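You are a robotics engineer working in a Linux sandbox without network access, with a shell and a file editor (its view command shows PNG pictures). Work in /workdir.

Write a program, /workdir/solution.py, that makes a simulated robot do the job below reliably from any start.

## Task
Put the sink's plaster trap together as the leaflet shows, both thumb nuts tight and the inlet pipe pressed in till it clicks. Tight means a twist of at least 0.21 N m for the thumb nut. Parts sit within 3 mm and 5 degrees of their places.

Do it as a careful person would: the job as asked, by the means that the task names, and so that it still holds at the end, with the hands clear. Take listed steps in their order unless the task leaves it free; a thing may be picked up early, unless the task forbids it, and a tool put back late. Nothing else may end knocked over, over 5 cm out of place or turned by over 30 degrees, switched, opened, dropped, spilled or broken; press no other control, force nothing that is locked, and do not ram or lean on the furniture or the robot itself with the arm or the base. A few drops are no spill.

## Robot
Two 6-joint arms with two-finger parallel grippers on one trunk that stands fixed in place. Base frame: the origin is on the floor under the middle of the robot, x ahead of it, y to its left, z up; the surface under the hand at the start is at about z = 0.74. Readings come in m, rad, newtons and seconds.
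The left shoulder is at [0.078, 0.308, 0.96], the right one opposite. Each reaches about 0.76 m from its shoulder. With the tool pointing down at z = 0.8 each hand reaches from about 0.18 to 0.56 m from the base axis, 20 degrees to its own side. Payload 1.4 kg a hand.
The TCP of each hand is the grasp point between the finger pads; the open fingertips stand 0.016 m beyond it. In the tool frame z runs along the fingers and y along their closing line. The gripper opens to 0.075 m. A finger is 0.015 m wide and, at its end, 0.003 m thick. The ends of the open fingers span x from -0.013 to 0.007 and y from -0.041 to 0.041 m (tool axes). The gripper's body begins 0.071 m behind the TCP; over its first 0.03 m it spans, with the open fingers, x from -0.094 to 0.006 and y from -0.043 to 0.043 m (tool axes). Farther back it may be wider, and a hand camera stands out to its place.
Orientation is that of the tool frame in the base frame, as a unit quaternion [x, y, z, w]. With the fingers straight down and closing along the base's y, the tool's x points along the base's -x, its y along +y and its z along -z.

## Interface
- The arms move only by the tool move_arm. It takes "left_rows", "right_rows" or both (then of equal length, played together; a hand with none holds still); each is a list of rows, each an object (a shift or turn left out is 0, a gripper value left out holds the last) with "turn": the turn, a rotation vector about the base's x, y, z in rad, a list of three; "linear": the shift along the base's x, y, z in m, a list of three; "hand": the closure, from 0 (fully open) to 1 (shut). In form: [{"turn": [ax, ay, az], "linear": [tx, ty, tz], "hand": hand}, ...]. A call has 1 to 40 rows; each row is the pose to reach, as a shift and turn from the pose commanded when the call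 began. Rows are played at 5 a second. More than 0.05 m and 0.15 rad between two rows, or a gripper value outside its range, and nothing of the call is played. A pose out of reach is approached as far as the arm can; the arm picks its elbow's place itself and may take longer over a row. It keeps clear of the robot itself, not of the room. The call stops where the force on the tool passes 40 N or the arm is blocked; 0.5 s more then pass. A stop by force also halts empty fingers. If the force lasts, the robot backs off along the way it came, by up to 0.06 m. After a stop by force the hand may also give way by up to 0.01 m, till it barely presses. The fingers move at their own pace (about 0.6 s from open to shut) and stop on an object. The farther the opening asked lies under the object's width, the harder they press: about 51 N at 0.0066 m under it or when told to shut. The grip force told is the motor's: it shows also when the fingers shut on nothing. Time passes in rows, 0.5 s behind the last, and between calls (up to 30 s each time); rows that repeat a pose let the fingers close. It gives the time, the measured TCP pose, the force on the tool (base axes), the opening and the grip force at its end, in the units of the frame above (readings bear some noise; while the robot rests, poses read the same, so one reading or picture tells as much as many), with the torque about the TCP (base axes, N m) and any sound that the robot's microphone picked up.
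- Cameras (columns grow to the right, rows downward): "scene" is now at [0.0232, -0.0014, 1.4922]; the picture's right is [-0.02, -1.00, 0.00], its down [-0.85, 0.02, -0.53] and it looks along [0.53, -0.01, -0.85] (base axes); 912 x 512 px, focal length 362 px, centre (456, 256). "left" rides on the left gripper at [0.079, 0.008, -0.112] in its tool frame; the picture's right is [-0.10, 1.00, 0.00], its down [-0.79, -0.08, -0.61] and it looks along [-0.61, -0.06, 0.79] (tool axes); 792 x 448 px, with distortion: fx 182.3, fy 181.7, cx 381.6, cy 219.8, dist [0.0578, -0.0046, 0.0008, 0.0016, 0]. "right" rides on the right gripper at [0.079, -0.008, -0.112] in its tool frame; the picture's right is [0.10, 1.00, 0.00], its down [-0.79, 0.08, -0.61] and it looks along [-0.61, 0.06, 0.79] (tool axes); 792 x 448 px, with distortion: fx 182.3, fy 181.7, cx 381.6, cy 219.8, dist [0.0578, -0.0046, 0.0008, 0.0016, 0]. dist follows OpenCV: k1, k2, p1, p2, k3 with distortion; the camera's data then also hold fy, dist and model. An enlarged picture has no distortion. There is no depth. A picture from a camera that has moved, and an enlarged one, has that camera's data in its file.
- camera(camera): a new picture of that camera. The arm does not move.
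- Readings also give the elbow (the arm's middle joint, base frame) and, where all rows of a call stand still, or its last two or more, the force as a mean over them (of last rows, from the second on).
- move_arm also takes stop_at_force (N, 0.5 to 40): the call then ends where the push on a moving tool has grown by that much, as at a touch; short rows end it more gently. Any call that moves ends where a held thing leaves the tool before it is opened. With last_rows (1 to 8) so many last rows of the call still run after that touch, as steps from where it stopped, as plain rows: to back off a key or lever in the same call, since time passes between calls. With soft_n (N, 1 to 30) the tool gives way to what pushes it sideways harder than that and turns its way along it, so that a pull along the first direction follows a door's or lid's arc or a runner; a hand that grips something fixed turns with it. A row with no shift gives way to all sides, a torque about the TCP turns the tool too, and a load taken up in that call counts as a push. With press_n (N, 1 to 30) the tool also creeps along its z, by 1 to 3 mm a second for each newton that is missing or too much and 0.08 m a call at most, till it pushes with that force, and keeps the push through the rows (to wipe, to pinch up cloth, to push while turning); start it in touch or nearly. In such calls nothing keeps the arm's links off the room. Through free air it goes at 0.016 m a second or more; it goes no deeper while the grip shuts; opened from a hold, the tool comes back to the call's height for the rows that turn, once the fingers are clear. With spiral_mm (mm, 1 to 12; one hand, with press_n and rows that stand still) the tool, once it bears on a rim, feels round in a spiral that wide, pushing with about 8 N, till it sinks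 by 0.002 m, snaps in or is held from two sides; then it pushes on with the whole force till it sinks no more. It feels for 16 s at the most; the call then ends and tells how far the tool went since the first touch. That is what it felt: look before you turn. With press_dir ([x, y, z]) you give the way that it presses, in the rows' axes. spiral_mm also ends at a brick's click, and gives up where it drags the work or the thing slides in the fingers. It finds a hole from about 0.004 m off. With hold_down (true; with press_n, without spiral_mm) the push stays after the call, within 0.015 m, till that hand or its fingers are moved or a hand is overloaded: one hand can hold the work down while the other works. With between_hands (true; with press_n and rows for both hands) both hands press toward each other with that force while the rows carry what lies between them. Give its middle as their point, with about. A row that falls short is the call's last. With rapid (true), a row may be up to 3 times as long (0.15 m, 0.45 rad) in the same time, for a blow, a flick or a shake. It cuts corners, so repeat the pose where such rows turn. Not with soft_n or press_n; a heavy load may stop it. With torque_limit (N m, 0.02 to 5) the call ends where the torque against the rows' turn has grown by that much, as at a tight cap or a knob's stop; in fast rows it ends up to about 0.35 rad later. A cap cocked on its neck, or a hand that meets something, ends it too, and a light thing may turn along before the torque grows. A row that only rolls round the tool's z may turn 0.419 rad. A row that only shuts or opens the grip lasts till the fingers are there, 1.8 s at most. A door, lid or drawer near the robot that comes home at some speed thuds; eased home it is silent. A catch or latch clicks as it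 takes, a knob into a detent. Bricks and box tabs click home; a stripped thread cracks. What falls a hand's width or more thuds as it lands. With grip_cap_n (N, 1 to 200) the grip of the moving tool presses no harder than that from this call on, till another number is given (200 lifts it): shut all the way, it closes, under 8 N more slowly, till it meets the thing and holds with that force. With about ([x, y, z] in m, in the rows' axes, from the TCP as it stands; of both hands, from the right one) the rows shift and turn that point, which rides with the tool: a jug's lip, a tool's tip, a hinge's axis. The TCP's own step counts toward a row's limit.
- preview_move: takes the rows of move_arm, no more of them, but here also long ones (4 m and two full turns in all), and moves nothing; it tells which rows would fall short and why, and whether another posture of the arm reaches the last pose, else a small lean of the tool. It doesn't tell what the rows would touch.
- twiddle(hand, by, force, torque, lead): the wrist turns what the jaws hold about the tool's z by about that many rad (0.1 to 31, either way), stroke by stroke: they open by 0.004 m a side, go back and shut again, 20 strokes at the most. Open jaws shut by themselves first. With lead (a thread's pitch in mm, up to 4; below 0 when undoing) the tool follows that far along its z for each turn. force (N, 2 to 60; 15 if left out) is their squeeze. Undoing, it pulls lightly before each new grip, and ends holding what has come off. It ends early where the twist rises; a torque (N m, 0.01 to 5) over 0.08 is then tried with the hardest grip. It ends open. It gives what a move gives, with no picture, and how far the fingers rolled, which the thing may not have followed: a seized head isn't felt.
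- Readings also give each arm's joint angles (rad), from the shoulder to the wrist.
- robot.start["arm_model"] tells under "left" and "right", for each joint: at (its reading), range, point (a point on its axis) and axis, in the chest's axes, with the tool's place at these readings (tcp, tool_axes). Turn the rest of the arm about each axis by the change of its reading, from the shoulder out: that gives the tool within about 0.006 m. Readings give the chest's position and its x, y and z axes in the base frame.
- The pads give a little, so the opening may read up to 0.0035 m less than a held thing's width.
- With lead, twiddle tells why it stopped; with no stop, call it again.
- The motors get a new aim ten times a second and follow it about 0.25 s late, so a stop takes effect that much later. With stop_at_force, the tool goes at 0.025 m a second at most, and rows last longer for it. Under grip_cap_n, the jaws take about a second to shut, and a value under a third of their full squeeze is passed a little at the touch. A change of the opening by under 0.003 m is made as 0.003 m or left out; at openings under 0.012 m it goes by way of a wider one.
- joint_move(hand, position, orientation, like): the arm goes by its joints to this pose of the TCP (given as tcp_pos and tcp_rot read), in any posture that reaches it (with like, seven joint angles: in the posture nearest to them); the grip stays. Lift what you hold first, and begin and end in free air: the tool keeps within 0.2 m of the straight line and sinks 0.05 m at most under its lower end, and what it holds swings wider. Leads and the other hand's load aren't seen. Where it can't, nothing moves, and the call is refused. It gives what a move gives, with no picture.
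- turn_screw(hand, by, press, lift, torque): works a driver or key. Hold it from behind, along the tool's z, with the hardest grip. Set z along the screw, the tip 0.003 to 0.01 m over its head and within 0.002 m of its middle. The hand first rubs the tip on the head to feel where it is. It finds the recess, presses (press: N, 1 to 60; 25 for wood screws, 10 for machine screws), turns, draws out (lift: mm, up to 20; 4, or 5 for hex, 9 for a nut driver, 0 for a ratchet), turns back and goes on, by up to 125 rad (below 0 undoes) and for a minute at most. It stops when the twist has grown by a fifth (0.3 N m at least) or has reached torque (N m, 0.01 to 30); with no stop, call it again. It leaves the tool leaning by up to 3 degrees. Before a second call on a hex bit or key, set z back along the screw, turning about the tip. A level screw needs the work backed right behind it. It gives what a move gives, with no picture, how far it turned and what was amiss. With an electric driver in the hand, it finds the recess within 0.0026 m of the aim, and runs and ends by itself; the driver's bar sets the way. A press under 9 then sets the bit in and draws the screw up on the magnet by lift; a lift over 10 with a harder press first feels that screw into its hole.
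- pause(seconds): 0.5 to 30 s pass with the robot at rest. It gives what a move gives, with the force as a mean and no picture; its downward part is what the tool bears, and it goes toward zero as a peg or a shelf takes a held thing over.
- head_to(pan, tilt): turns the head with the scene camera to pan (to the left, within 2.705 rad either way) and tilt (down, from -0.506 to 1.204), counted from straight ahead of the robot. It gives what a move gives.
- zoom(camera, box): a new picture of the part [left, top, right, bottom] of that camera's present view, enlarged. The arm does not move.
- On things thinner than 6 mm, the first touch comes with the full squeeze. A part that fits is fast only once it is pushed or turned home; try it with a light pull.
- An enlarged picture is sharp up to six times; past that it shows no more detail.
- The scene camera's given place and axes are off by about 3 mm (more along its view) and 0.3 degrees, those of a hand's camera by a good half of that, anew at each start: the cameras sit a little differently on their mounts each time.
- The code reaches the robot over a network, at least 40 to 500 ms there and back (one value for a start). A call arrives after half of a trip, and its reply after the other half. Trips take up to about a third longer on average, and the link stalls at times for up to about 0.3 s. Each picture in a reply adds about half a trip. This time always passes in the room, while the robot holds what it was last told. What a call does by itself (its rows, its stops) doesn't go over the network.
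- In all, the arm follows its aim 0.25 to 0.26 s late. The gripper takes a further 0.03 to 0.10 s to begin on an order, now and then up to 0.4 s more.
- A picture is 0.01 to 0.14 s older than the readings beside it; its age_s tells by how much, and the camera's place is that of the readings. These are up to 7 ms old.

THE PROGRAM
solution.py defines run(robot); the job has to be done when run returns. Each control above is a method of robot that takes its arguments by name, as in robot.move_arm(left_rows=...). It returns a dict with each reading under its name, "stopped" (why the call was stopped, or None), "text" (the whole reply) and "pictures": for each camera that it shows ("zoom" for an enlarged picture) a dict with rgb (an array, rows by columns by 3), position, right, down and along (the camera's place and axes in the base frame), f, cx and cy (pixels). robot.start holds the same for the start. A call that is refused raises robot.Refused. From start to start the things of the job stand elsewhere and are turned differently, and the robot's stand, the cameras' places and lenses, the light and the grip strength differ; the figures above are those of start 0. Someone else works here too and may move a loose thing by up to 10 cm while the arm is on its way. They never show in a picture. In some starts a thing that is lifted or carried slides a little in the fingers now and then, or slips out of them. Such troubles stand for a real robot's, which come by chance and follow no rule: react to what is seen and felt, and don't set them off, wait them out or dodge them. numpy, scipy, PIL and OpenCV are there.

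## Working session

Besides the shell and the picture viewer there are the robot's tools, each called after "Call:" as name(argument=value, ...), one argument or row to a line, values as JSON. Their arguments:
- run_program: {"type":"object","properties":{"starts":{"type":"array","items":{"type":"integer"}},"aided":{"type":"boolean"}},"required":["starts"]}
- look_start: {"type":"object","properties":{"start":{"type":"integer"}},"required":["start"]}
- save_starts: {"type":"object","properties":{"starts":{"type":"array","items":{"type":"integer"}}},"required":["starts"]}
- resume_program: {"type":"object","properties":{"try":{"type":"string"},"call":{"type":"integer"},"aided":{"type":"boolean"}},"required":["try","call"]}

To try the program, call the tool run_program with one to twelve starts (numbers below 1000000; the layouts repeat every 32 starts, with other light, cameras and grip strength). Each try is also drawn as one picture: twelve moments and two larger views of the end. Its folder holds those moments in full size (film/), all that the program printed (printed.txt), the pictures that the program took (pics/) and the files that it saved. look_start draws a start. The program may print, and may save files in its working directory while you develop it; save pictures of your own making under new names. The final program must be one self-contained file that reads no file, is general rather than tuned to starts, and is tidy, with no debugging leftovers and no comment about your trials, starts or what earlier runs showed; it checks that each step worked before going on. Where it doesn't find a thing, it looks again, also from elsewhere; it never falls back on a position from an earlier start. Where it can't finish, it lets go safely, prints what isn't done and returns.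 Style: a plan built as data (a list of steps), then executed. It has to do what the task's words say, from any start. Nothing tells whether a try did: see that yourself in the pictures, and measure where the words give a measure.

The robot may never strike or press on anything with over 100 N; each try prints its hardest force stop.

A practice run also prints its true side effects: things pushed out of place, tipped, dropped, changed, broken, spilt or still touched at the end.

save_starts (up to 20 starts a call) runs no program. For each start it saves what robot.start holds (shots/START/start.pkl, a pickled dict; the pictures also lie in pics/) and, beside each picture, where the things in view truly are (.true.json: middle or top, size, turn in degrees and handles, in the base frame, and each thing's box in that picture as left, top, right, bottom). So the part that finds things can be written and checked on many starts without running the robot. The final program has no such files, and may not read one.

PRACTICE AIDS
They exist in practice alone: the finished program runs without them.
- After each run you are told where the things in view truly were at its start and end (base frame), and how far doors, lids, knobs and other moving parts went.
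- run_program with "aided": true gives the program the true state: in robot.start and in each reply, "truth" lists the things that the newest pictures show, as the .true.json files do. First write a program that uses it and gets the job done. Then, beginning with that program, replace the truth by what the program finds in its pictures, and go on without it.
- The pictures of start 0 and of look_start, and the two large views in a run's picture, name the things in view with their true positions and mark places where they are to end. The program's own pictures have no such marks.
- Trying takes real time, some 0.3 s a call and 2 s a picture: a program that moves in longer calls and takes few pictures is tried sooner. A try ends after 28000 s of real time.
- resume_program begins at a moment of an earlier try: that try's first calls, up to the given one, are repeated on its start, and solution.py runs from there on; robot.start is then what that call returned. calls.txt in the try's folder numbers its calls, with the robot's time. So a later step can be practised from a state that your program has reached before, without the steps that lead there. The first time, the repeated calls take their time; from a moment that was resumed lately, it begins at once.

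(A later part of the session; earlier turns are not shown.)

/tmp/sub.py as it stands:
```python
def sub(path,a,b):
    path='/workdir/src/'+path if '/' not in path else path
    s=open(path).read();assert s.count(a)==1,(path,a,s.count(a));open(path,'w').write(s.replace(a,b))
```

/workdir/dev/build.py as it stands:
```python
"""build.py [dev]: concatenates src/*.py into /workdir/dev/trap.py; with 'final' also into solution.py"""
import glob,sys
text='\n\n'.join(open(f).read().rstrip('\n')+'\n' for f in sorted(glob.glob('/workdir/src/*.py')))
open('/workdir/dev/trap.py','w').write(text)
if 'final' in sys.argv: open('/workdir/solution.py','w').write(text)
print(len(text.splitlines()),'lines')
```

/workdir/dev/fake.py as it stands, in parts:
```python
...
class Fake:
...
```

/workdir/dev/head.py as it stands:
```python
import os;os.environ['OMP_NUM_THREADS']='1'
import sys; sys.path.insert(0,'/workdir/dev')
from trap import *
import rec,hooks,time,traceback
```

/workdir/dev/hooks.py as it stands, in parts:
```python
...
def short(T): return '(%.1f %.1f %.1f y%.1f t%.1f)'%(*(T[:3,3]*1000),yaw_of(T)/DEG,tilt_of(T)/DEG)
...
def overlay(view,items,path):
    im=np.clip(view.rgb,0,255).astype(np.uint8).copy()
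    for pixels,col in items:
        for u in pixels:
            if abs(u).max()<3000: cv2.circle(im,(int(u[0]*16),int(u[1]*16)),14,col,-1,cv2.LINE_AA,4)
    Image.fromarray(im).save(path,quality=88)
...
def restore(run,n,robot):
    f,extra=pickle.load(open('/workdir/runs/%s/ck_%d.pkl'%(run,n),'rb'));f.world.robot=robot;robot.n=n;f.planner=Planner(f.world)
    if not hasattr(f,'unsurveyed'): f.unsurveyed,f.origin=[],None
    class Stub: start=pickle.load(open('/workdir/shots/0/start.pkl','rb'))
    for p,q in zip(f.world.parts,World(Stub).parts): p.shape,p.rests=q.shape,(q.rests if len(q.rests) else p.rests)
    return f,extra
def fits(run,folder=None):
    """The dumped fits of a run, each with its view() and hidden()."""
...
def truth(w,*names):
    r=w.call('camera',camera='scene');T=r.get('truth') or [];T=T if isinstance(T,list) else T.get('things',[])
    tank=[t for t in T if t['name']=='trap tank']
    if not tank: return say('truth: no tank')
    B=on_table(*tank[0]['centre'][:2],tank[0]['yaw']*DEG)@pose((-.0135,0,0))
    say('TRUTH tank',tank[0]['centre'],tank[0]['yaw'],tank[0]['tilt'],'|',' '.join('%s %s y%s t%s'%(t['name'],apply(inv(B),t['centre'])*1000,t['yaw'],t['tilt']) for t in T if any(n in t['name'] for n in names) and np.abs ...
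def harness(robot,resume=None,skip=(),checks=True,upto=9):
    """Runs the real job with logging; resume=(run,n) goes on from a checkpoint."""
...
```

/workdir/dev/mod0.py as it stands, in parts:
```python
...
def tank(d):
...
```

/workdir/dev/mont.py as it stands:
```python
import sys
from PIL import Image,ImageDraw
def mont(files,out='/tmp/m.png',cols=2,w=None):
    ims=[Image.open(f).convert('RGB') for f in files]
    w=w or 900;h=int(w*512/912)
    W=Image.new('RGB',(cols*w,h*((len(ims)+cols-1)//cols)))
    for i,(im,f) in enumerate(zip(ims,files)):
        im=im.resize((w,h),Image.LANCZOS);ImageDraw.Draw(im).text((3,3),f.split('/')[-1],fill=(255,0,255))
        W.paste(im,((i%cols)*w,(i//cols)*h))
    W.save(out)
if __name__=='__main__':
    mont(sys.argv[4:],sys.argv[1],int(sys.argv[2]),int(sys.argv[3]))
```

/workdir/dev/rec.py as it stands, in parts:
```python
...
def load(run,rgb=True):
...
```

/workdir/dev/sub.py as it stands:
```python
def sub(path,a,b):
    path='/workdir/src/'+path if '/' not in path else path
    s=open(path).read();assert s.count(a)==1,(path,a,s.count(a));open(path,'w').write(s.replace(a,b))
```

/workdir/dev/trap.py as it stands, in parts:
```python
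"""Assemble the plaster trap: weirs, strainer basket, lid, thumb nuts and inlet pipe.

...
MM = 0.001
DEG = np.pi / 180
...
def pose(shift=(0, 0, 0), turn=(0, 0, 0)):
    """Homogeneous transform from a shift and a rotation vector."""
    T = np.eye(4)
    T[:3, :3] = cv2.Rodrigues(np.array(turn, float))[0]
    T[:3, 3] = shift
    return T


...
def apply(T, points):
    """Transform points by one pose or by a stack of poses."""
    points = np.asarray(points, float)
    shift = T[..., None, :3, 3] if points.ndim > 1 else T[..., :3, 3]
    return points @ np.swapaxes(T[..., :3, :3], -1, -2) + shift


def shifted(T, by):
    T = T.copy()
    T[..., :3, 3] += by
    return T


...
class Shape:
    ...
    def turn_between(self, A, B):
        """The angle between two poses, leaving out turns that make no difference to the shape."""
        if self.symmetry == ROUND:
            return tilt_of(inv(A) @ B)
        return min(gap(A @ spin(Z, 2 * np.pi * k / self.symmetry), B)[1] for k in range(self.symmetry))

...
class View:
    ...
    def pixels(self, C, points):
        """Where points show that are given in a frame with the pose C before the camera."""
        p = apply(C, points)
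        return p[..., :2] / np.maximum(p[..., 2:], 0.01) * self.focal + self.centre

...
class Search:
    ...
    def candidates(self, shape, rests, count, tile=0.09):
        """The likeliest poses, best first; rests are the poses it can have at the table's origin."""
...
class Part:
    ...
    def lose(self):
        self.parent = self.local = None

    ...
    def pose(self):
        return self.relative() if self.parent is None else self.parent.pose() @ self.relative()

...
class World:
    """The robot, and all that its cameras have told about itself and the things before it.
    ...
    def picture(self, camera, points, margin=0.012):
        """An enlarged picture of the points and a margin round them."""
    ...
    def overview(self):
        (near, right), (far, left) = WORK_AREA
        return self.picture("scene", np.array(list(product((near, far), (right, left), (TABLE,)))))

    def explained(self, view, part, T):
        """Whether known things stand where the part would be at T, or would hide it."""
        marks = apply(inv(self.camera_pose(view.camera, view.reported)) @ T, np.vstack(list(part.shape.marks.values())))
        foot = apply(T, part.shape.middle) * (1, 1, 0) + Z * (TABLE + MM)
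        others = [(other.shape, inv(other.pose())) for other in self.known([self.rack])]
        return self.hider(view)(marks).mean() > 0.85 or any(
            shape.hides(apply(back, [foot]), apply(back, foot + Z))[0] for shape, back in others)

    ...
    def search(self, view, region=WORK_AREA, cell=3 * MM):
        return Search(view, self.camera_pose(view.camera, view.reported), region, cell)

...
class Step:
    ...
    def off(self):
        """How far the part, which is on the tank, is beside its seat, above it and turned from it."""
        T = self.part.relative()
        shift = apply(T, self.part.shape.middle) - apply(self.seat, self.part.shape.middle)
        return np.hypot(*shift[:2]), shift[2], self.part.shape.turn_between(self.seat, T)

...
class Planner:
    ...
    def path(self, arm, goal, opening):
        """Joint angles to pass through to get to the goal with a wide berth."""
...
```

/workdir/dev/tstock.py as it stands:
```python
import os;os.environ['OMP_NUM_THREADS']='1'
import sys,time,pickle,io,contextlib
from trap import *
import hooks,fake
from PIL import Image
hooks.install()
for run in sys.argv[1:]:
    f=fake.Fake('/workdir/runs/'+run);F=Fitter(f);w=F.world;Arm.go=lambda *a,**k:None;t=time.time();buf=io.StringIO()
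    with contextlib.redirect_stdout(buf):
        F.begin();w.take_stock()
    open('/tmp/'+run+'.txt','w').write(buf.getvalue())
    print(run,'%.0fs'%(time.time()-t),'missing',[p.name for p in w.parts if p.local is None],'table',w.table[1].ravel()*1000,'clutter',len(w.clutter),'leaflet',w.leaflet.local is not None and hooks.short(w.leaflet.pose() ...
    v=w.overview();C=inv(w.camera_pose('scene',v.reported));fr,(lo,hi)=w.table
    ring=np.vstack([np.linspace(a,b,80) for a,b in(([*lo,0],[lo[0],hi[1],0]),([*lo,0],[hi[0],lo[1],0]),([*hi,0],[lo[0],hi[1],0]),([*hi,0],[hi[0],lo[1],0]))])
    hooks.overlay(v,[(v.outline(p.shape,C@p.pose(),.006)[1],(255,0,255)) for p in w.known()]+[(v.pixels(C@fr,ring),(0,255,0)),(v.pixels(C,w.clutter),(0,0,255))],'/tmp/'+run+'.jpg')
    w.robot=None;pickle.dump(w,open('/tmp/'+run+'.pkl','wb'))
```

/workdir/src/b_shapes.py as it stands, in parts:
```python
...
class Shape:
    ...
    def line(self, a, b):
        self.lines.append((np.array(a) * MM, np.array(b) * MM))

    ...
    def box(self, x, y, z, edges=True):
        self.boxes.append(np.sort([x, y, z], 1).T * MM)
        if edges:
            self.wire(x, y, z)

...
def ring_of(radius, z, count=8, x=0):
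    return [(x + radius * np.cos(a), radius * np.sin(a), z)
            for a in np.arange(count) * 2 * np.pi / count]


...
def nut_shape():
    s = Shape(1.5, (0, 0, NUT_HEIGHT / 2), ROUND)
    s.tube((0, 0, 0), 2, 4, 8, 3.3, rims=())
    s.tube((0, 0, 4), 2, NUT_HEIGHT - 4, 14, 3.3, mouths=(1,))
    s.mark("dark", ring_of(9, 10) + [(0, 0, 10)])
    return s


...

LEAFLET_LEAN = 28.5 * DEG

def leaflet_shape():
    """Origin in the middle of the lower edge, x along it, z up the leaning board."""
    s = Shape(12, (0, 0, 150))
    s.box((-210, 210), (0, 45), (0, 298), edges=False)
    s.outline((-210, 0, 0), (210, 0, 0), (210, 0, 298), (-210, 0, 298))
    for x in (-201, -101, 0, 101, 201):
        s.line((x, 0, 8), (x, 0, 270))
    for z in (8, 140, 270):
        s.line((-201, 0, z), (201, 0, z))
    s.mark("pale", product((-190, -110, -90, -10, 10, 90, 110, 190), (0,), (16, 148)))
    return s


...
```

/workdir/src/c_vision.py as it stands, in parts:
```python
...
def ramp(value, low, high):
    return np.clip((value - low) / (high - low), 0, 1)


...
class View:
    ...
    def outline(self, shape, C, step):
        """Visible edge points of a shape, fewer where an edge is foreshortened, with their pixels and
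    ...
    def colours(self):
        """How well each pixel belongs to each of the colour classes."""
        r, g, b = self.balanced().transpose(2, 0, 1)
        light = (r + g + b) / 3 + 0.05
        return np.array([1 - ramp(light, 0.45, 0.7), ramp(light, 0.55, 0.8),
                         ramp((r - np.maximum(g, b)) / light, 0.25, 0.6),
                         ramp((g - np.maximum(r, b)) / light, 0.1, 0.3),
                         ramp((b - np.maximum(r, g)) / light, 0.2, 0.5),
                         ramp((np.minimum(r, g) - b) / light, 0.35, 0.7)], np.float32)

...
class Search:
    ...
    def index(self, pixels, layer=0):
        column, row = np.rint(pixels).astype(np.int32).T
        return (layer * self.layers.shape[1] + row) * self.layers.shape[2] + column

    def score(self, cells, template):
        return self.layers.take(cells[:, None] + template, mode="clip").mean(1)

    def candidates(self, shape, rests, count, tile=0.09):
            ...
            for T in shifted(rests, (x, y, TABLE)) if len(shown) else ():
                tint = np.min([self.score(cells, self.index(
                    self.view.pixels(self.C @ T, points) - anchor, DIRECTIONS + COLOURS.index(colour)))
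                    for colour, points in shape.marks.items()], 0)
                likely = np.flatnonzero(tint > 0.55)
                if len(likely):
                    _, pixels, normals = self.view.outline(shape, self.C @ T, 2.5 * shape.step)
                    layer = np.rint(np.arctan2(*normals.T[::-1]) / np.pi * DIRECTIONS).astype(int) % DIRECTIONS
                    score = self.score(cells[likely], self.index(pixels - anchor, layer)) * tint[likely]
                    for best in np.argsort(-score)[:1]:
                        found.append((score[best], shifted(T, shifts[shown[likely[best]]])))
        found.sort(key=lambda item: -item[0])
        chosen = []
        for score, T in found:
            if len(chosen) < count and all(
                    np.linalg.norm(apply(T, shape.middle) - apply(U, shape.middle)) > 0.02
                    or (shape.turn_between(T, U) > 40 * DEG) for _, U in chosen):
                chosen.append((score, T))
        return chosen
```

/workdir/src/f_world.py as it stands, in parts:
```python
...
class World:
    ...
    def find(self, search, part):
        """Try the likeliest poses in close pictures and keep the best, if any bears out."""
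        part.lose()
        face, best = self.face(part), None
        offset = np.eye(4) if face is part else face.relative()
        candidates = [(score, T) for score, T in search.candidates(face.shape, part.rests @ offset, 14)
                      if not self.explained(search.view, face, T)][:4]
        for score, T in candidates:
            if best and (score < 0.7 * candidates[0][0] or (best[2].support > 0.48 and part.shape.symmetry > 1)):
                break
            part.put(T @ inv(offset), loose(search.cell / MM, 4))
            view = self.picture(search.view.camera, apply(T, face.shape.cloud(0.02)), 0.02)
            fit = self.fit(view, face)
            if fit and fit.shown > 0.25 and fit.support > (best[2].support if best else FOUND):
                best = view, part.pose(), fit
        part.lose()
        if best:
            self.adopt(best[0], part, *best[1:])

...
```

View /tmp/m.png

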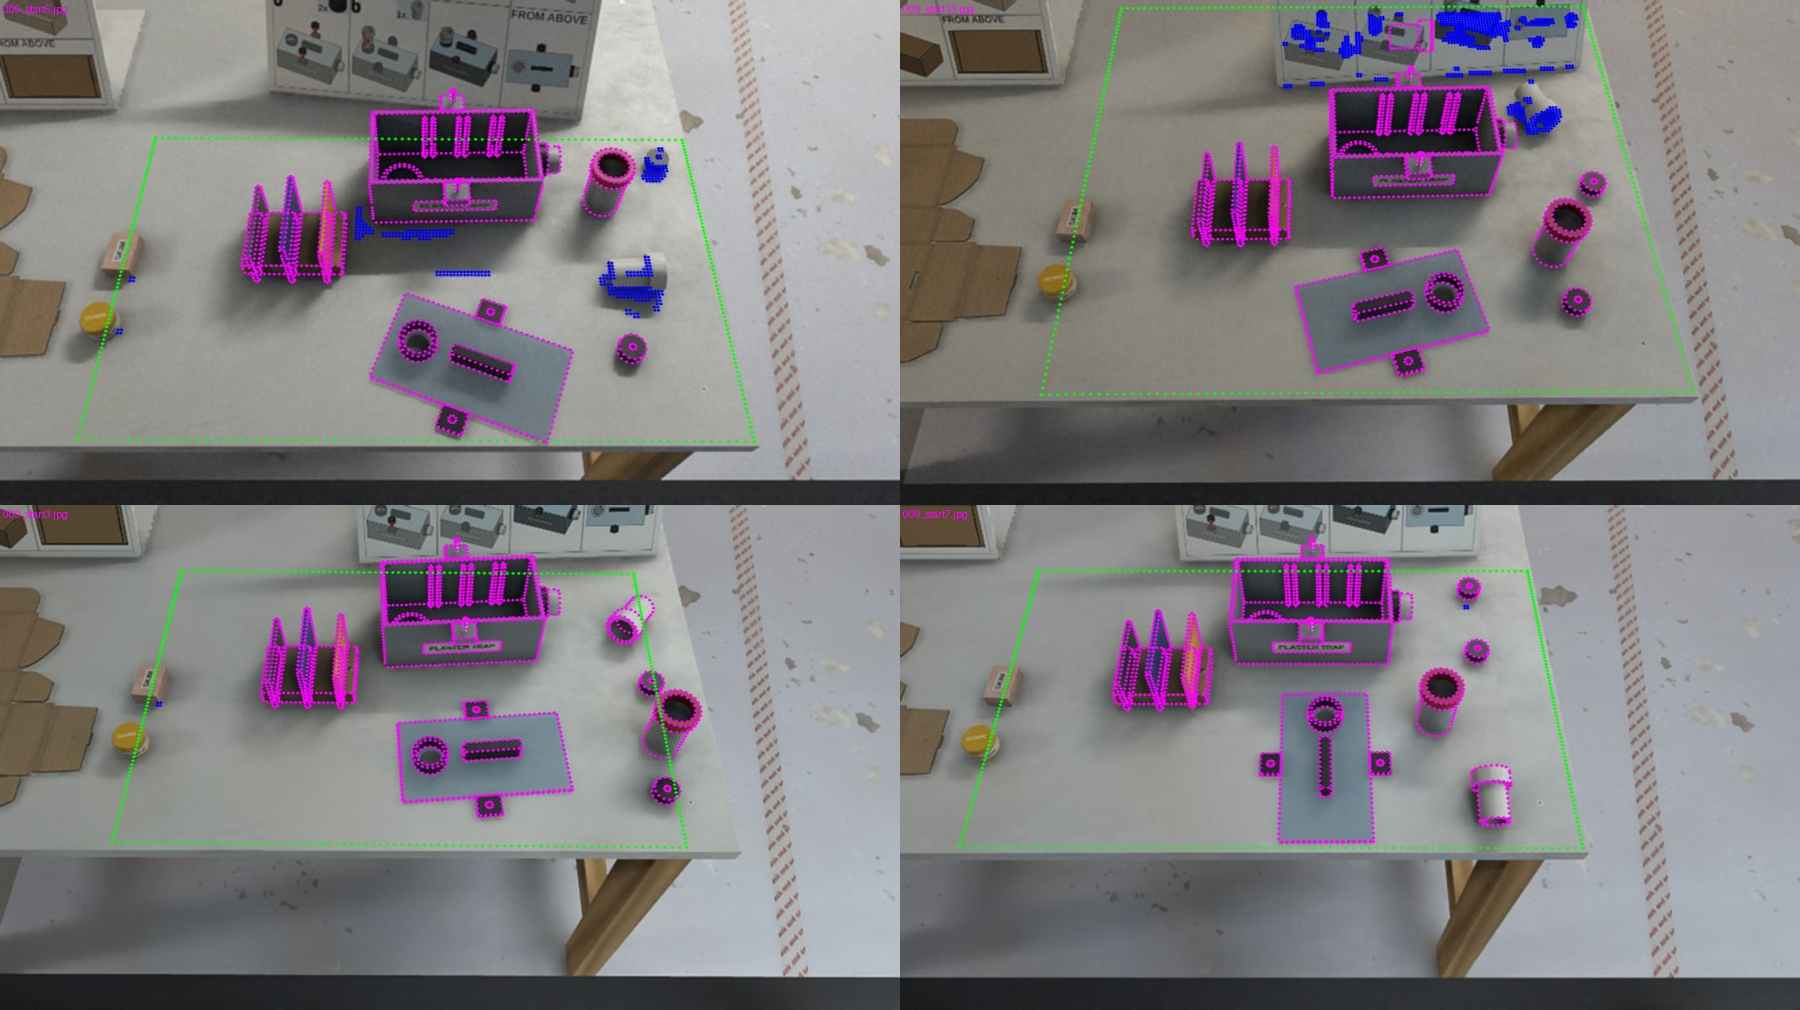

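```bash
cd /workdir/dev; cat > tsmall.py <<'EOF'
"""Rank of the true place among the search's candidates, for the small parts."""
import os;os.environ['OMP_NUM_THREADS']='1'
import sys,pickle,fake,hooks,mont
from trap import *
def one(n):
    run='009_start%d'%n;f=fake.Fake('/workdir/runs/'+run);w=pickle.load(open('/tmp/%s.pkl'%run,'rb'));w.robot=f;new=World(f)
    for p,q in zip(w.parts,new.parts): p.shape,p.rests=q.shape,(q.rests if len(q.rests) else p.rests)
    T=f.truth if isinstance(f.truth,list) else f.truth['things'];off=w.tank.pose()@pose((.0135,0,0));off=off[:2,3]-[t for t in T if t['name']=='trap tank'][0]['centre'][:2]
    for p in(*w.nuts,w.pipe): p.lose()
    v=w.overview();S=w.search(v);out=str(n)
    for part,name in((w.nuts[0],'thumb nut'),(w.pipe,'inlet pipe')):
        c=[(s,P) for s,P in S.candidates(part.shape,part.rests,30) if not w.explained(v,part,P)]
        for k,t in enumerate(t for t in T if t['name']==name):
            m=np.array(t['centre'])+[*off,0];d=[np.linalg.norm(apply(P,part.shape.middle)[:2]-m[:2]) for s,P in c]
            out+=' | %s %s of top %s'%(name[-4:],[(i,round(float(c[i][0]),2)) for i in np.flatnonzero(np.array(d)<.012)],[round(float(s),2) for s,_ in c[:4]])
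            hooks.overlay(w.picture('scene',m[None],.04),[],'/tmp/s_%d_%s%d.jpg'%(n,name[-3:],k))
    return out.replace('np.int64','')
if __name__=='__main__':
    from multiprocessing import Pool
    for l in Pool(2).imap(one,(1,2,3,5,7,8,11,13)): print(l)
EOF
python3 tsmall.py; python3 mont.py /tmp/m.png 4 450 /tmp/s_5_*.jpg /tmp/s_13_ipe0.jpg /tmp/s_3_ipe0.jpg /tmp/s_1_ipe0.jpg /tmp/s_8_ipe0.jpg /tmp/s_11_ipe0.jpg
```

```text
1 |  nut [((1), 0.54)] of top [0.54, 0.54, 0.2, 0.19] |  nut [((0), 0.54)] of top [0.54, 0.54, 0.2, 0.19] | pipe [((0), 0.45)] of top [0.45, 0.39, 0.35, 0.33]
2 |  nut [((1), 0.57)] of top [0.6, 0.57, 0.16] |  nut [((0), 0.6)] of top [0.6, 0.57, 0.16] | pipe [((0), 0.45)] of top [0.45, 0.37, 0.37, 0.32]
3 |  nut [((0), 0.55)] of top [0.55, 0.41, 0.37, 0.29] |  nut [((1), 0.41)] of top [0.55, 0.41, 0.37, 0.29] | pipe [((3), 0.39)] of top [0.47, 0.42, 0.41, 0.39]
5 |  nut [] of top [0.51, 0.42, 0.34, 0.33] |  nut [((0), 0.51)] of top [0.51, 0.42, 0.34, 0.33] | pipe [((13), 0.31)] of top [0.36, 0.34, 0.33, 0.33]
7 |  nut [((1), 0.42)] of top [0.42, 0.42, 0.26, 0.22] |  nut [((0), 0.42)] of top [0.42, 0.42, 0.26, 0.22] | pipe [((1), 0.44), ((10), 0.34)] of top [0.46, 0.44, 0.41, 0.41]
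8 |  nut [((0), 0.56)] of top [0.56, 0.49, 0.2, 0.13] |  nut [((1), 0.49)] of top [0.56, 0.49, 0.2, 0.13] | pipe [((0), 0.47), ((13), 0.28)] of top [0.47, 0.42, 0.37, 0.35]
11 |  nut [((1), 0.56)] of top [0.57, 0.56, 0.14, 0.13] |  nut [((0), 0.57)] of top [0.57, 0.56, 0.14, 0.13] | pipe [((0), 0.46)] of top [0.46, 0.35, 0.32, 0.31]
13 |  nut [((0), 0.51)] of top [0.51, 0.35, 0.35, 0.33] |  nut [((2), 0.35)] of top [0.51, 0.35, 0.35, 0.33] | pipe [((2), 0.43)] of top [0.45, 0.44, 0.43, 0.41]
```

View /tmp/m.png

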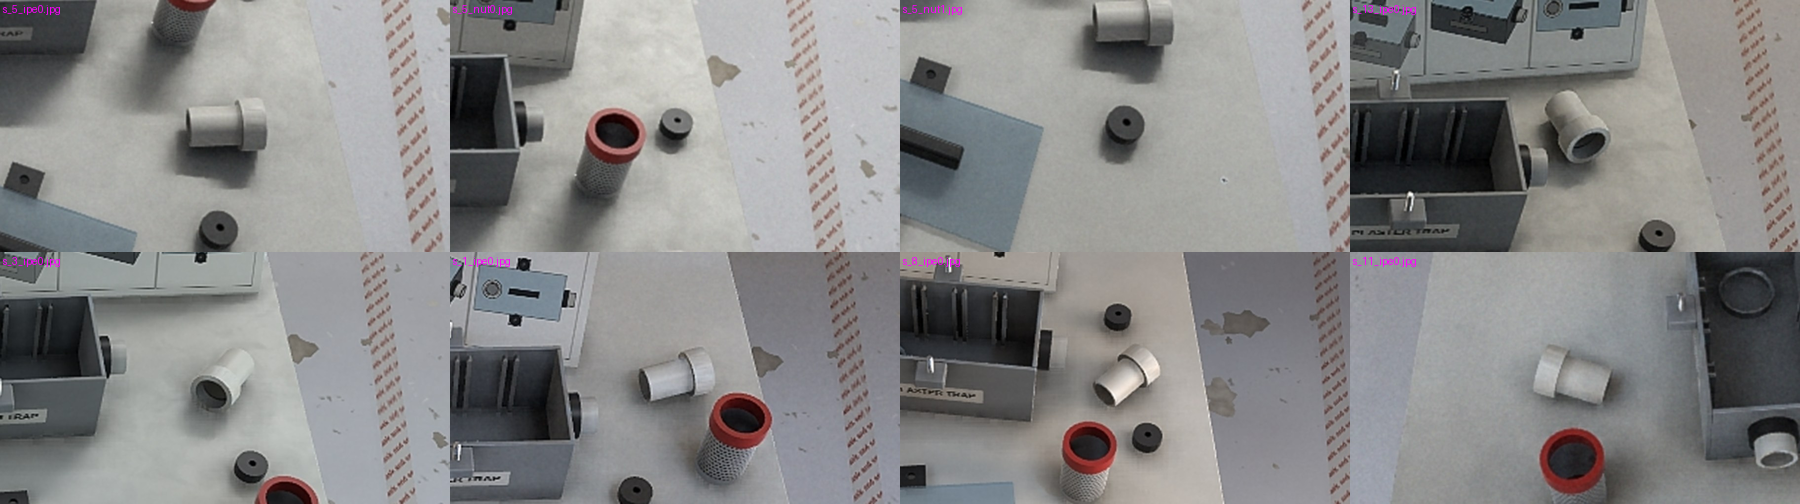

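```bash
cd /workdir/dev; grep -h "scene leaflet" ../runs/014_start1/*.txt ../runs/030*/log.txt | cut -c1-80 | head -20; python3 - <<'EOF'
from sub import sub
sub('c_vision.py','[1 - ramp(light, 0.45, 0.7), ramp(light, 0.55, 0.8),','[1 - ramp(light, 0.55, 0.9), ramp(light, 0.4, 0.7),')
sub('f_world.py','''part.rests @ offset, 14)
                      if not self.explained(search.view, face, T)][:4]''','''part.rests @ offset, 40)
                      if not self.explained(search.view, face, T)][:8]''')
EOF
python3 build.py; sed -i 's/^from trap import \*/from trap import *\nimport trap;trap.FOUND=.27/' tstock.py; (python3 tstock.py 009_start1 009_start2 009_start3 009_start5 & python3 tstock.py 009_start7 009_start8 009_start11 009_start13; wait);  python3 tsmall.py
```

```text
  . #12 scene leaflet: sup 0.53 shown 0.95 d [-6.  -5.7  0.4] r 1.4
  . #13 scene leaflet: sup 0.38 shown 0.94 d [-11.9  -0.4   0.8] r 1.3
  . #14 scene leaflet: sup 0.35 shown 0.98 d [-4.8 -2.5  0.3] r 3.1
  . #13 scene leaflet: sup 0.46 shown 1.00 d [-3.8  3.4 -3.4] r 2.7
  . #14 scene leaflet: sup 0.35 shown 1.00 d [-17.2   8.8  -0.8] r 2.9
  . #15 scene leaflet: sup 0.28 shown 1.00 d [3.  4.1 1.5] r 0.5
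  . #13 scene leaflet: sup 0.38 shown 1.00 d [-5.8  3.9 -2.7] r 2.0
  . #14 scene leaflet: sup 0.28 shown 1.00 d [-1.3  4.  -2.4] r 1.9
  . #15 scene leaflet: sup 0.28 shown 1.00 d [-3.6  3.2 -4.1] r 1.9
  . #16 scene leaflet: sup 0.38 shown 1.00 d [12.4 -8.3 -3. ] r 2.1
  . #13 scene leaflet: sup 0.39 shown 1.00 d [-7.8  6.4 -3. ] r 2.8
  . #14 scene leaflet: sup 0.39 shown 1.00 d [ 18.  -17.4  -2.6] r 0.7
  . #15 scene leaflet: sup 0.27 shown 1.00 d [-3.2  5.  -3. ] r 2.7
  . #16 scene leaflet: sup 0.29 shown 1.00 d [-0.2  1.3 -4. ] r 2.6
2004 lines
009_start7 15s missing [] table [-283.7 -857.8  400.7 -327.7] clutter 0 leaflet (763.0 -7.0 740.1 y-88.9 t28.5)
009_start8 14s missing [] table [-227.1 -848.5  474.9 -327.8] clutter 0 leaflet (765.0 120.7 740.1 y-97.2 t28.6)
009_start11 13s missing [] table [ 215.  -265.9  859.2  226. ] clutter 0 leaflet (517.9 -218.1 740.2 y-179.0 t28.7)
009_start13 17s missing [] table [-388.5 -856.6  295.5 -271.8] clutter 12 leaflet (717.9 -146.9 739.9 y-84.9 t28.5)
009_start1 13s missing [] table [-334.3 -848.   385.6 -268.9] clutter 209 leaflet (689.1 36.7 740.3 y-100.0 t28.6)
009_start2 14s missing [] table [ 206.4 -243.   864.8  223.7] clutter 0 leaflet (547.0 -187.5 739.9 y176.7 t28.5)
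009_start3 17s missing [] table [-336.7 -854.   347.4 -330.8] clutter 10 leaflet (759.1 -120.9 740.2 y-87.5 t28.5)
009_start5 18s missing ['second nut'] table [-332.8 -761.4  355.7 -222.2] clutter 257 leaflet (665.5 1.2 739.7 y-96.7 t28.4)
1 |  nut [((1), 0.54)] of top [0.54, 0.54, 0.24, 0.22] |  nut [((0), 0.54)] of top [0.54, 0.54, 0.24, 0.22] | pipe [((0), 0.45)] of top [0.45, 0.41, 0.39, 0.37]
2 |  nut [((1), 0.57)] of top [0.58, 0.57, 0.19, 0.18] |  nut [((0), 0.58)] of top [0.58, 0.57, 0.19, 0.18] | pipe [((0), 0.46)] of top [0.46, 0.4, 0.38, 0.36]
3 |  nut [((0), 0.54)] of top [0.54, 0.52, 0.38, 0.25] |  nut [((1), 0.52)] of top [0.54, 0.52, 0.38, 0.25] | pipe [((0), 0.41)] of top [0.41, 0.34, 0.34, 0.34]
5 |  nut [] of top [0.53, 0.42, 0.29, 0.28] |  nut [((0), 0.53)] of top [0.53, 0.42, 0.29, 0.28] | pipe [((0), 0.36)] of top [0.36, 0.35, 0.34, 0.33]
7 |  nut [((0), 0.51)] of top [0.51, 0.5, 0.25, 0.24] |  nut [((1), 0.5)] of top [0.51, 0.5, 0.25, 0.24] | pipe [((0), 0.45), ((2), 0.34)] of top [0.45, 0.35, 0.34, 0.34]
8 |  nut [((0), 0.56)] of top [0.56, 0.49, 0.2, 0.2] |  nut [((1), 0.49)] of top [0.56, 0.49, 0.2, 0.2] | pipe [((0), 0.47)] of top [0.47, 0.42, 0.42, 0.37]
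11 |  nut [((1), 0.56)] of top [0.57, 0.56, 0.16, 0.14] |  nut [((0), 0.57)] of top [0.57, 0.56, 0.16, 0.14] | pipe [((0), 0.46)] of top [0.46, 0.35, 0.32, 0.31]
13 |  nut [((0), 0.52)] of top [0.52, 0.48, 0.35, 0.26] |  nut [((1), 0.48)] of top [0.52, 0.48, 0.35, 0.26] | pipe [((0), 0.46)] of top [0.46, 0.38, 0.37, 0.35]
```

```bash
cd /workdir/dev; python3 - <<'EOF'
from sub import sub
sub('c_vision.py','''                    score = self.score(cells[likely], self.index(pixels - anchor, layer)) * tint[likely]
                    for best in np.argsort(-score)[:1]:
                        found.append((score[best], shifted(T, shifts[shown[likely[best]]])))
''','''                    score = np.zeros((len(grid),) * 2)
                    score.flat[shown[likely]] = self.score(cells[likely], self.index(pixels - anchor, layer)) * tint[likely]
                    peaks = np.flatnonzero((score == ndimage.maximum_filter(score, 9)) & (score > 0.12))
                    found += [(score.flat[peak], shifted(T, shifts[peak])) for peak in peaks]
''')
sub('c_vision.py','''        for score, T in found:
            if len(chosen) < count and all(
                    np.linalg.norm(apply(T, shape.middle) - apply(U, shape.middle)) > 0.02
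                    or (shape.turn_between(T, U) > 40 * DEG) for _, U in chosen):
                chosen.append((score, T))
        return chosen''','''        for score, T in found:
            if all(np.linalg.norm(apply(T, shape.middle) - apply(U, shape.middle)) > 0.02
                   or shape.turn_between(T, U) > 40 * DEG for _, U in chosen):
                chosen.append((score, T))
            if len(chosen) == count:
                break
        return chosen''')
EOF
python3 build.py; python3 tsmall.py; python3 mont.py /tmp/m.png 2 900 ../runs/030_start6/ov/o0013.jpg ../runs/030_start6/ov/o0016.jpg ../runs/030_start2/ov/o0013.jpg ../runs/014_start1/ov/o0012.jpg
```

```text
2006 lines
1 |  nut [((1), 0.54)] of top [0.54, 0.54, 0.24, 0.22] |  nut [((0), 0.54)] of top [0.54, 0.54, 0.24, 0.22] | pipe [((0), 0.45)] of top [0.45, 0.41, 0.39, 0.39]
2 |  nut [((1), 0.57)] of top [0.58, 0.57] |  nut [((0), 0.58)] of top [0.58, 0.57] | pipe [((0), 0.46)] of top [0.46, 0.4, 0.38, 0.36]
3 |  nut [((0), 0.54)] of top [0.54, 0.52, 0.38, 0.27] |  nut [((1), 0.52)] of top [0.54, 0.52, 0.38, 0.27] | pipe [((0), 0.41)] of top [0.41, 0.34, 0.34, 0.34]
5 |  nut [] of top [0.53, 0.42, 0.29, 0.28] |  nut [((0), 0.53)] of top [0.53, 0.42, 0.29, 0.28] | pipe [((0), 0.36)] of top [0.36, 0.35, 0.34, 0.33]
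7 |  nut [((0), 0.51)] of top [0.51, 0.5, 0.27, 0.25] |  nut [((1), 0.5)] of top [0.51, 0.5, 0.27, 0.25] | pipe [((0), 0.45), ((2), 0.34)] of top [0.45, 0.35, 0.34, 0.34]
8 |  nut [((0), 0.56)] of top [0.56, 0.49, 0.24, 0.2] |  nut [((1), 0.49)] of top [0.56, 0.49, 0.24, 0.2] | pipe [((0), 0.47)] of top [0.47, 0.42, 0.42, 0.37]
11 |  nut [((1), 0.56)] of top [0.57, 0.56] |  nut [((0), 0.57)] of top [0.57, 0.56] | pipe [((0), 0.46)] of top [0.46, 0.35, 0.32, 0.31]
13 |  nut [((0), 0.52)] of top [0.52, 0.48, 0.35, 0.26] |  nut [((1), 0.48)] of top [0.52, 0.48, 0.35, 0.26] | pipe [((0), 0.46)] of top [0.46, 0.38, 0.37, 0.35]
```

View /tmp/m.png

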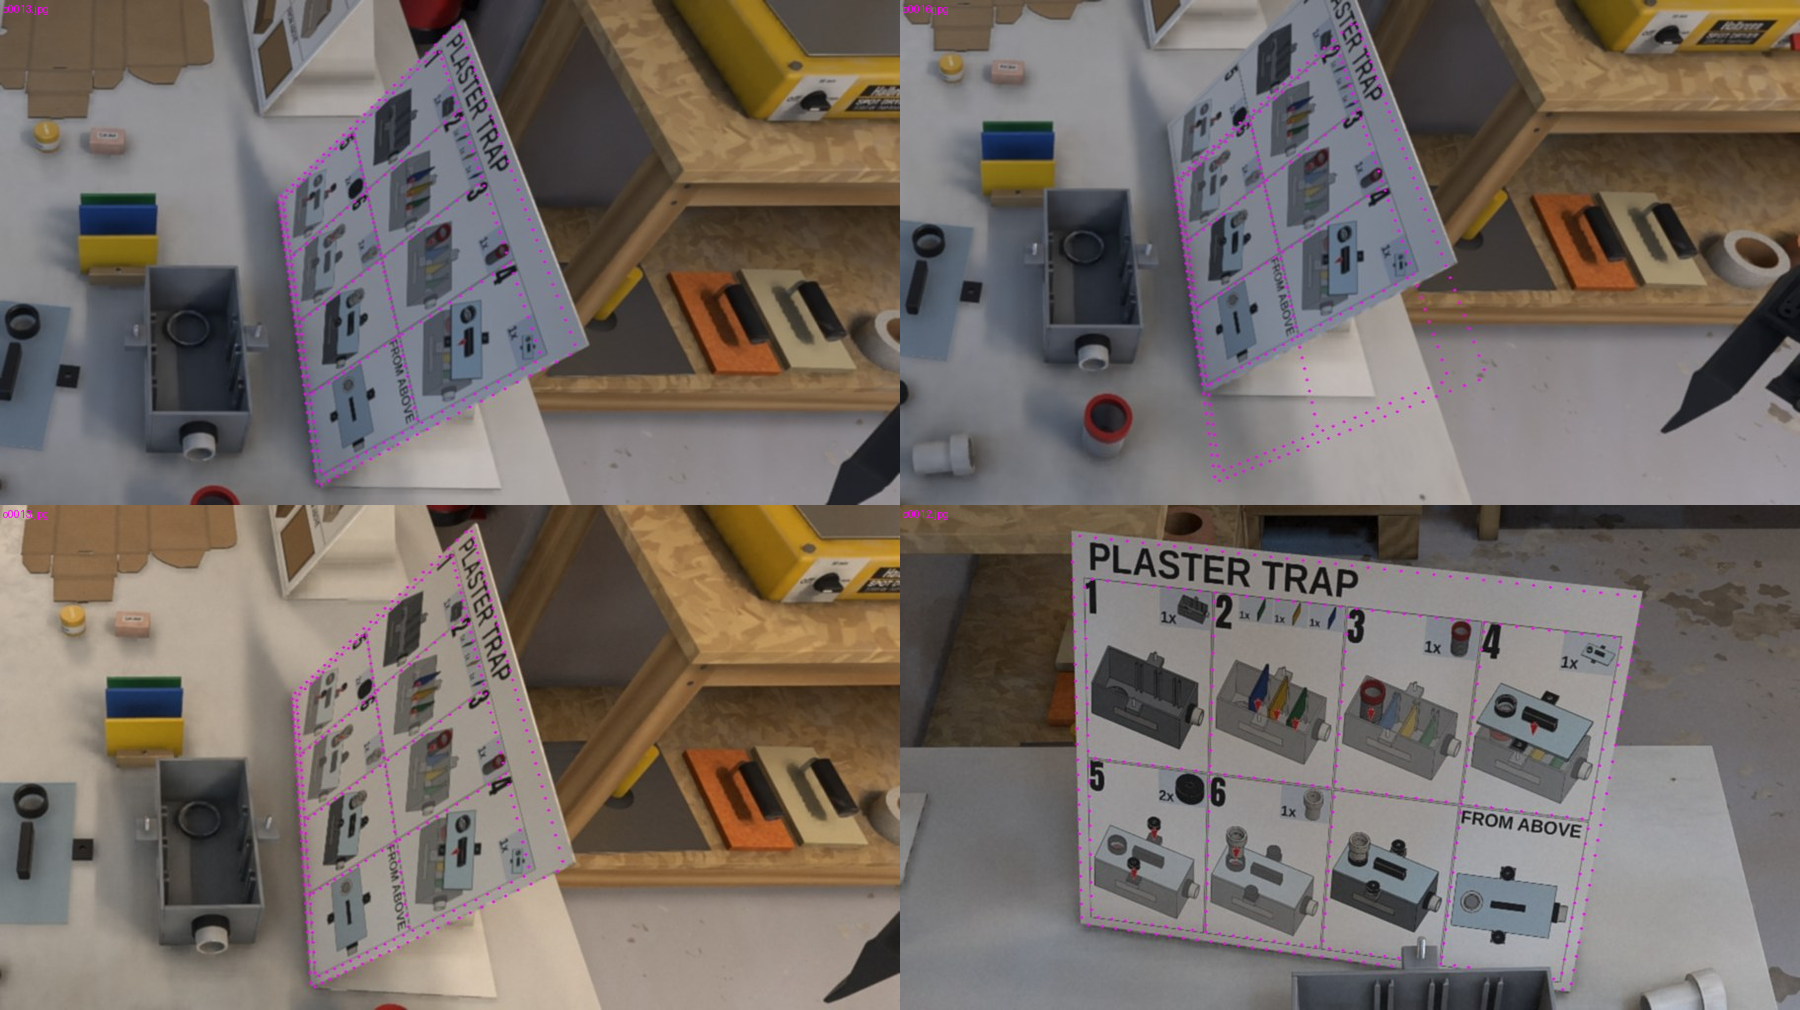

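```bash
cd /workdir/dev; cat > /tmp/leaf.py <<'EOF'
import os;os.environ['OMP_NUM_THREADS']='1'
import sys;sys.path.insert(0,'/workdir/dev')
import hooks,rec,mont
from trap import *
np.set_printoptions(precision=1,suppress=True,linewidth=170)
D=[[d for d in hooks.fits(r) if d['part']=='leaflet'] for r in('030_start2','030_start6','030_start11')]
for k,ds in enumerate(D):
    d=ds[0];v=d['view']();C=d['C']
    # rectify the board
    g=np.stack(np.meshgrid(np.arange(-230,231),np.arange(320,-21,-1)),-1)*MM
    P=np.stack([g[...,0],0*g[...,0],g[...,1]],-1)
    im=cv2.remap(v.rgb,v.pixels(C,P).astype(np.float32),None,cv2.INTER_LINEAR).mean(2)
    cv2.imwrite('/tmp/l%d.png'%k,cv2.resize(im,None,fx=2,fy=2))
    col=np.median(im[40:300],0);row=np.median(im[:,40:420],1)
    def peaks(p,axis):
        s=np.abs(np.gradient(p));return [(int(axis[i]),int(np.gradient(p)[i])) for i in range(1,len(s)-1) if s[i]>=s[i-1] and s[i]>s[i+1] and s[i]>3]
    print('x',peaks(col,np.arange(-230,231)));print('z',peaks(row,np.arange(320,-21,-1)), hooks.short(d['cam']@C))
mont.mont(['/tmp/l0.png','/tmp/l1.png'],'/tmp/m.png',2,800)
EOF
python3 /tmp/leaf.py; grep -o '"name": "trap leaflet"[^}]*' ../shots/6/pics/000_scene.true.json | head -2; python3 -c "
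import json;d=json.load(open('/workdir/shots/6/pics/000_scene.true.json'));print([t for t in d['things'] if 'leaf' in t['name']])"
```

```text
x [(-151, -3), (-104, -4), (-101, 4), (-95, -3), (-82, -4), (-70, 3), (-54, -3), (-42, -3), (-40, 5), (-4, -7), (0, 7), (48, -5), (78, 4), (97, -9), (100, 9), (109, -4), (114, 5), (136, -5), (150, 3), (191, 3), (198, -7), (201, 7), (211, -4)]
z [(307, 50), (304, -13), (275, -9), (273, 3), (256, 5), (223, -5), (216, -11), (167, 12), (143, -7), (139, 7), (88, -8), (73, -3), (69, -3), (41, -3), (37, 6), (34, 8), (9, -3), (0, -12)] (548.2 -187.3 738.1 y176.8 t29.1)
x [(-152, -3), (-150, -3), (-104, -4), (-100, 4), (-94, -3), (-81, -3), (-42, -3), (-39, 4), (-4, -6), (0, 6), (76, -3), (78, 3), (97, -8), (101, 8), (114, 3), (150, 3), (198, -6), (201, 6), (210, 3)]
z [(307, 44), (275, -7), (256, 5), (223, -5), (216, -11), (167, 11), (143, -7), (139, 7), (88, -7), (72, -3), (40, -3), (36, 8), (8, -3), (0, -11)] (578.0 -213.9 737.7 y179.4 t29.0)
x [(-211, 7), (-195, -3), (-190, 3), (-152, -4), (-146, -3), (-144, 4), (-139, 3), (-112, 3), (-104, -6), (-100, 6), (-94, -3), (-86, 3), (-82, -6), (-74, 3), (-42, -6), (-39, 4), (-18, 3), (-3, -9), (0, 9), (48, -5), (62, 5), (90, 3), (98, -12), (101, 12), (104, -4), (146, -3), (151, 3), (191, 3), (199, -8), (201, 9), (210, -16)]
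z [(306, 37), (275, -11), (273, 5), (256, 3), (223, -4), (216, -13), (199, -3), (167, 12), (143, -11), (140, 8), (88, -9), (73, -4), (69, -4), (64, 3), (41, -6), (35, 9), (8, -5), (5, 3), (0, -14)] (519.2 -218.3 737.3 y-178.8 t29.1)
"name": "trap leaflet", "centre": [0.579, -0.307, 0.873], "size": [0.42, 0.193, 0.265], "yaw": 179.0, "tilt": 0, "foot_top_z": [0.74, 1.005], "box": [561, 81, 706, 308]
[{'name': 'trap leaflet', 'centre': [0.579, -0.307, 0.873], 'size': [0.42, 0.193, 0.265], 'yaw': 179.0, 'tilt': 0, 'foot_top_z': [0.74, 1.005], 'box': [561, 81, 706, 308]}][ WARN:0@0.431] global loadsave.cpp:1063 imwrite_ Unsupported depth image for selected encoder is fallbacked to CV_8U.
```

View /tmp/m.png

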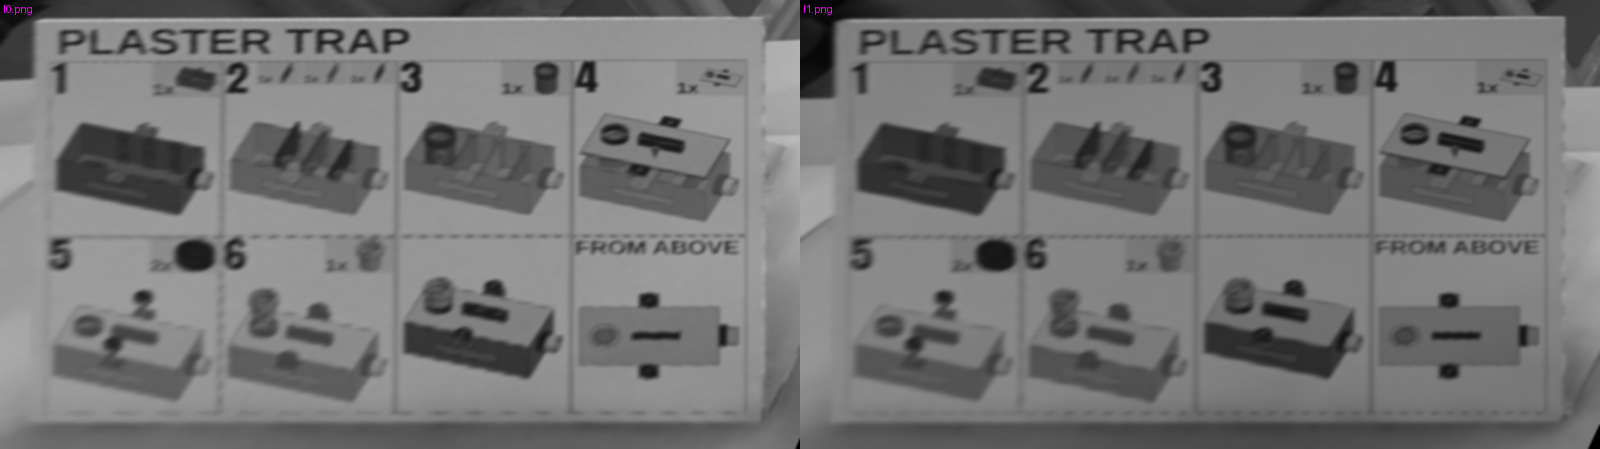

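```bash
cd /workdir/dev; python3 - <<'EOF'
from sub import sub
sub('b_shapes.py','''LEAFLET_LEAN = 28.5 * DEG''','''LEAFLET_LEAN = 29 * DEG''')
sub('b_shapes.py','''    s.box((-210, 210), (0, 45), (0, 298), edges=False)
    s.outline((-210, 0, 0), (210, 0, 0), (210, 0, 298), (-210, 0, 298))
    for x in (-201, -101, 0, 101, 201):
        s.line((x, 0, 8), (x, 0, 270))
    for z in (8, 140, 270):
        s.line((-201, 0, z), (201, 0, z))
''','''    s.box((-210, 210), (0, 45), (0, 304), edges=False)
    s.outline((-210, 0, 0), (210, 0, 0), (210, 0, 304), (-210, 0, 304))
    s.outline((-201, 0, 7), (201, 0, 7), (201, 0, 273), (-201, 0, 273))
    s.line((-201, 0, 140), (201, 0, 140))
    s.line((0, 0, 7), (0, 0, 273))
''')
sub('b_shapes.py','ring_of(9, 10) + [(0, 0, 10)])','ring_of(8, 4) + [(0, 0, 0)])')
sub('c_vision.py','''apply(U, shape.middle)) > 0.02
''','''apply(U, shape.middle)) > 4 * self.cell
''')
sub('c_vision.py','''ndimage.maximum_filter(score, 9)''','''ndimage.maximum_filter(score, 7)''')
EOF
python3 build.py; sed -i 's/trap.FOUND=.27/trap.FOUND=.3/' tstock.py; (python3 tstock.py 009_start1 009_start2 009_start3 009_start5 & python3 tstock.py 009_start7 009_start8 009_start11 009_start13; wait);  python3 tsmall.py; grep -h "leaflet:" /tmp/009_start{2,5,7}.txt | cut -c1-70
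```

```text
2005 lines
009_start7 15s missing [] table [-284.1 -858.7  400.8 -328.1] clutter 4 leaflet (762.6 -7.3 739.8 y-88.9 t28.9)
009_start8 14s missing [] table [-227.1 -848.9  475.3 -328.1] clutter 0 leaflet (764.1 120.9 739.9 y-97.2 t29.0)
009_start11 13s missing [] table [ 214.7 -266.3  858.8  226.5] clutter 0 leaflet (518.8 -218.7 740.4 y-178.8 t29.2)
009_start13 19s missing [] table [-388.3 -855.   295.5 -271.9] clutter 12 leaflet (717.7 -146.7 739.9 y-85.1 t28.9)
009_start1 14s missing [] table [-334.4 -848.4  387.8 -269.1] clutter 212 leaflet (687.8 39.3 740.0 y-100.8 t29.0)
009_start2 15s missing [] table [ 206.3 -242.2  862.7  223.1] clutter 0 leaflet (547.1 -186.8 740.1 y176.7 t29.1)
009_start3 17s missing [] table [-337.  -856.8  347.3 -331.1] clutter 10 leaflet (760.8 -120.7 739.8 y-87.5 t28.9)
009_start5 19s missing [] table [-332.3 -760.7  356.4 -222.3] clutter 195 leaflet (665.0 1.9 739.7 y-96.8 t28.8)
1 |  nut [((0), 0.54)] of top [0.54, 0.54, 0.25, 0.24] |  nut [((1), 0.54)] of top [0.54, 0.54, 0.25, 0.24] | pipe [((0), 0.45)] of top [0.45, 0.41, 0.39, 0.39]
2 |  nut [((1), 0.56)] of top [0.58, 0.56] |  nut [((0), 0.58)] of top [0.58, 0.56] | pipe [((0), 0.47)] of top [0.47, 0.4, 0.39, 0.37]
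3 |  nut [((0), 0.55)] of top [0.55, 0.52, 0.38, 0.31] |  nut [((1), 0.52)] of top [0.55, 0.52, 0.38, 0.31] | pipe [((0), 0.41)] of top [0.41, 0.34, 0.34, 0.34]
5 |  nut [((3), 0.41)] of top [0.53, 0.43, 0.42, 0.41] |  nut [((0), 0.53)] of top [0.53, 0.43, 0.42, 0.41] | pipe [((0), 0.36)] of top [0.36, 0.35, 0.34, 0.34]
7 |  nut [((0), 0.52)] of top [0.52, 0.5, 0.28, 0.27] |  nut [((1), 0.5)] of top [0.52, 0.5, 0.28, 0.27] | pipe [((0), 0.45), ((2), 0.35)] of top [0.45, 0.35, 0.35, 0.34]
8 |  nut [((0), 0.54)] of top [0.54, 0.49, 0.24, 0.21] |  nut [((1), 0.49)] of top [0.54, 0.49, 0.24, 0.21] | pipe [((0), 0.49)] of top [0.49, 0.42, 0.41, 0.37]
11 |  nut [((1), 0.56)] of top [0.57, 0.56] |  nut [((0), 0.57)] of top [0.57, 0.56] | pipe [((0), 0.45)] of top [0.45, 0.35, 0.32, 0.32]
13 |  nut [((0), 0.53)] of top [0.53, 0.5, 0.35, 0.27] |  nut [((1), 0.5)] of top [0.53, 0.5, 0.35, 0.27] | pipe [((0), 0.46)] of top [0.46, 0.38, 0.37, 0.35]
. #10 scene leaflet: sup 0.40 shown 0.89 d [-0.9  0.1  0.9] r 1.7
. #11 scene leaflet: sup 0.29 shown 0.97 d [ 3.3 -0.2 -0.4] r 1.9
. #12 scene leaflet: sup 0.32 shown 0.87 d [-6.7  5.6 -0.3] r 1.8
. #13 scene leaflet: sup 0.41 shown 0.88 d [24.2  5.3  1.2] r 7.7
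. #14 scene leaflet: sup 0.26 shown 0.90 d [ 4.2  2.8 -0.6] r 1.5
. #10 scene leaflet: sup 0.40 shown 0.95 d [-4.1  3.   0.6] r 1.8
. #11 scene leaflet: sup 0.25 shown 0.97 d [-3.5 -8.3  0.7] r 1.0
. #9 scene leaflet: sup 0.36 shown 0.95 d [-5.3 -2.7 -0.8] r 1.9
. #10 scene leaflet: sup 0.19 shown 1.00 d [ 1.7 -5.   0.3] r 1.3
. #11 scene leaflet: sup 0.25 shown 0.95 d [-3.9  2.8 -0. ] r 2.2
. #12 scene leaflet: sup 0.24 shown 0.94 d [-2.  -2.9 -0.6] r 0.9
```

```bash
cd /workdir; cat dev/head.py - > solution.py <<'EOF'
def run(robot): hooks.harness(robot)
EOF
df -h /workdir | tail -1; du -sh runs
```

```text
/dev/vda        252G  2.4G   79G   3% /
925M	runs
```

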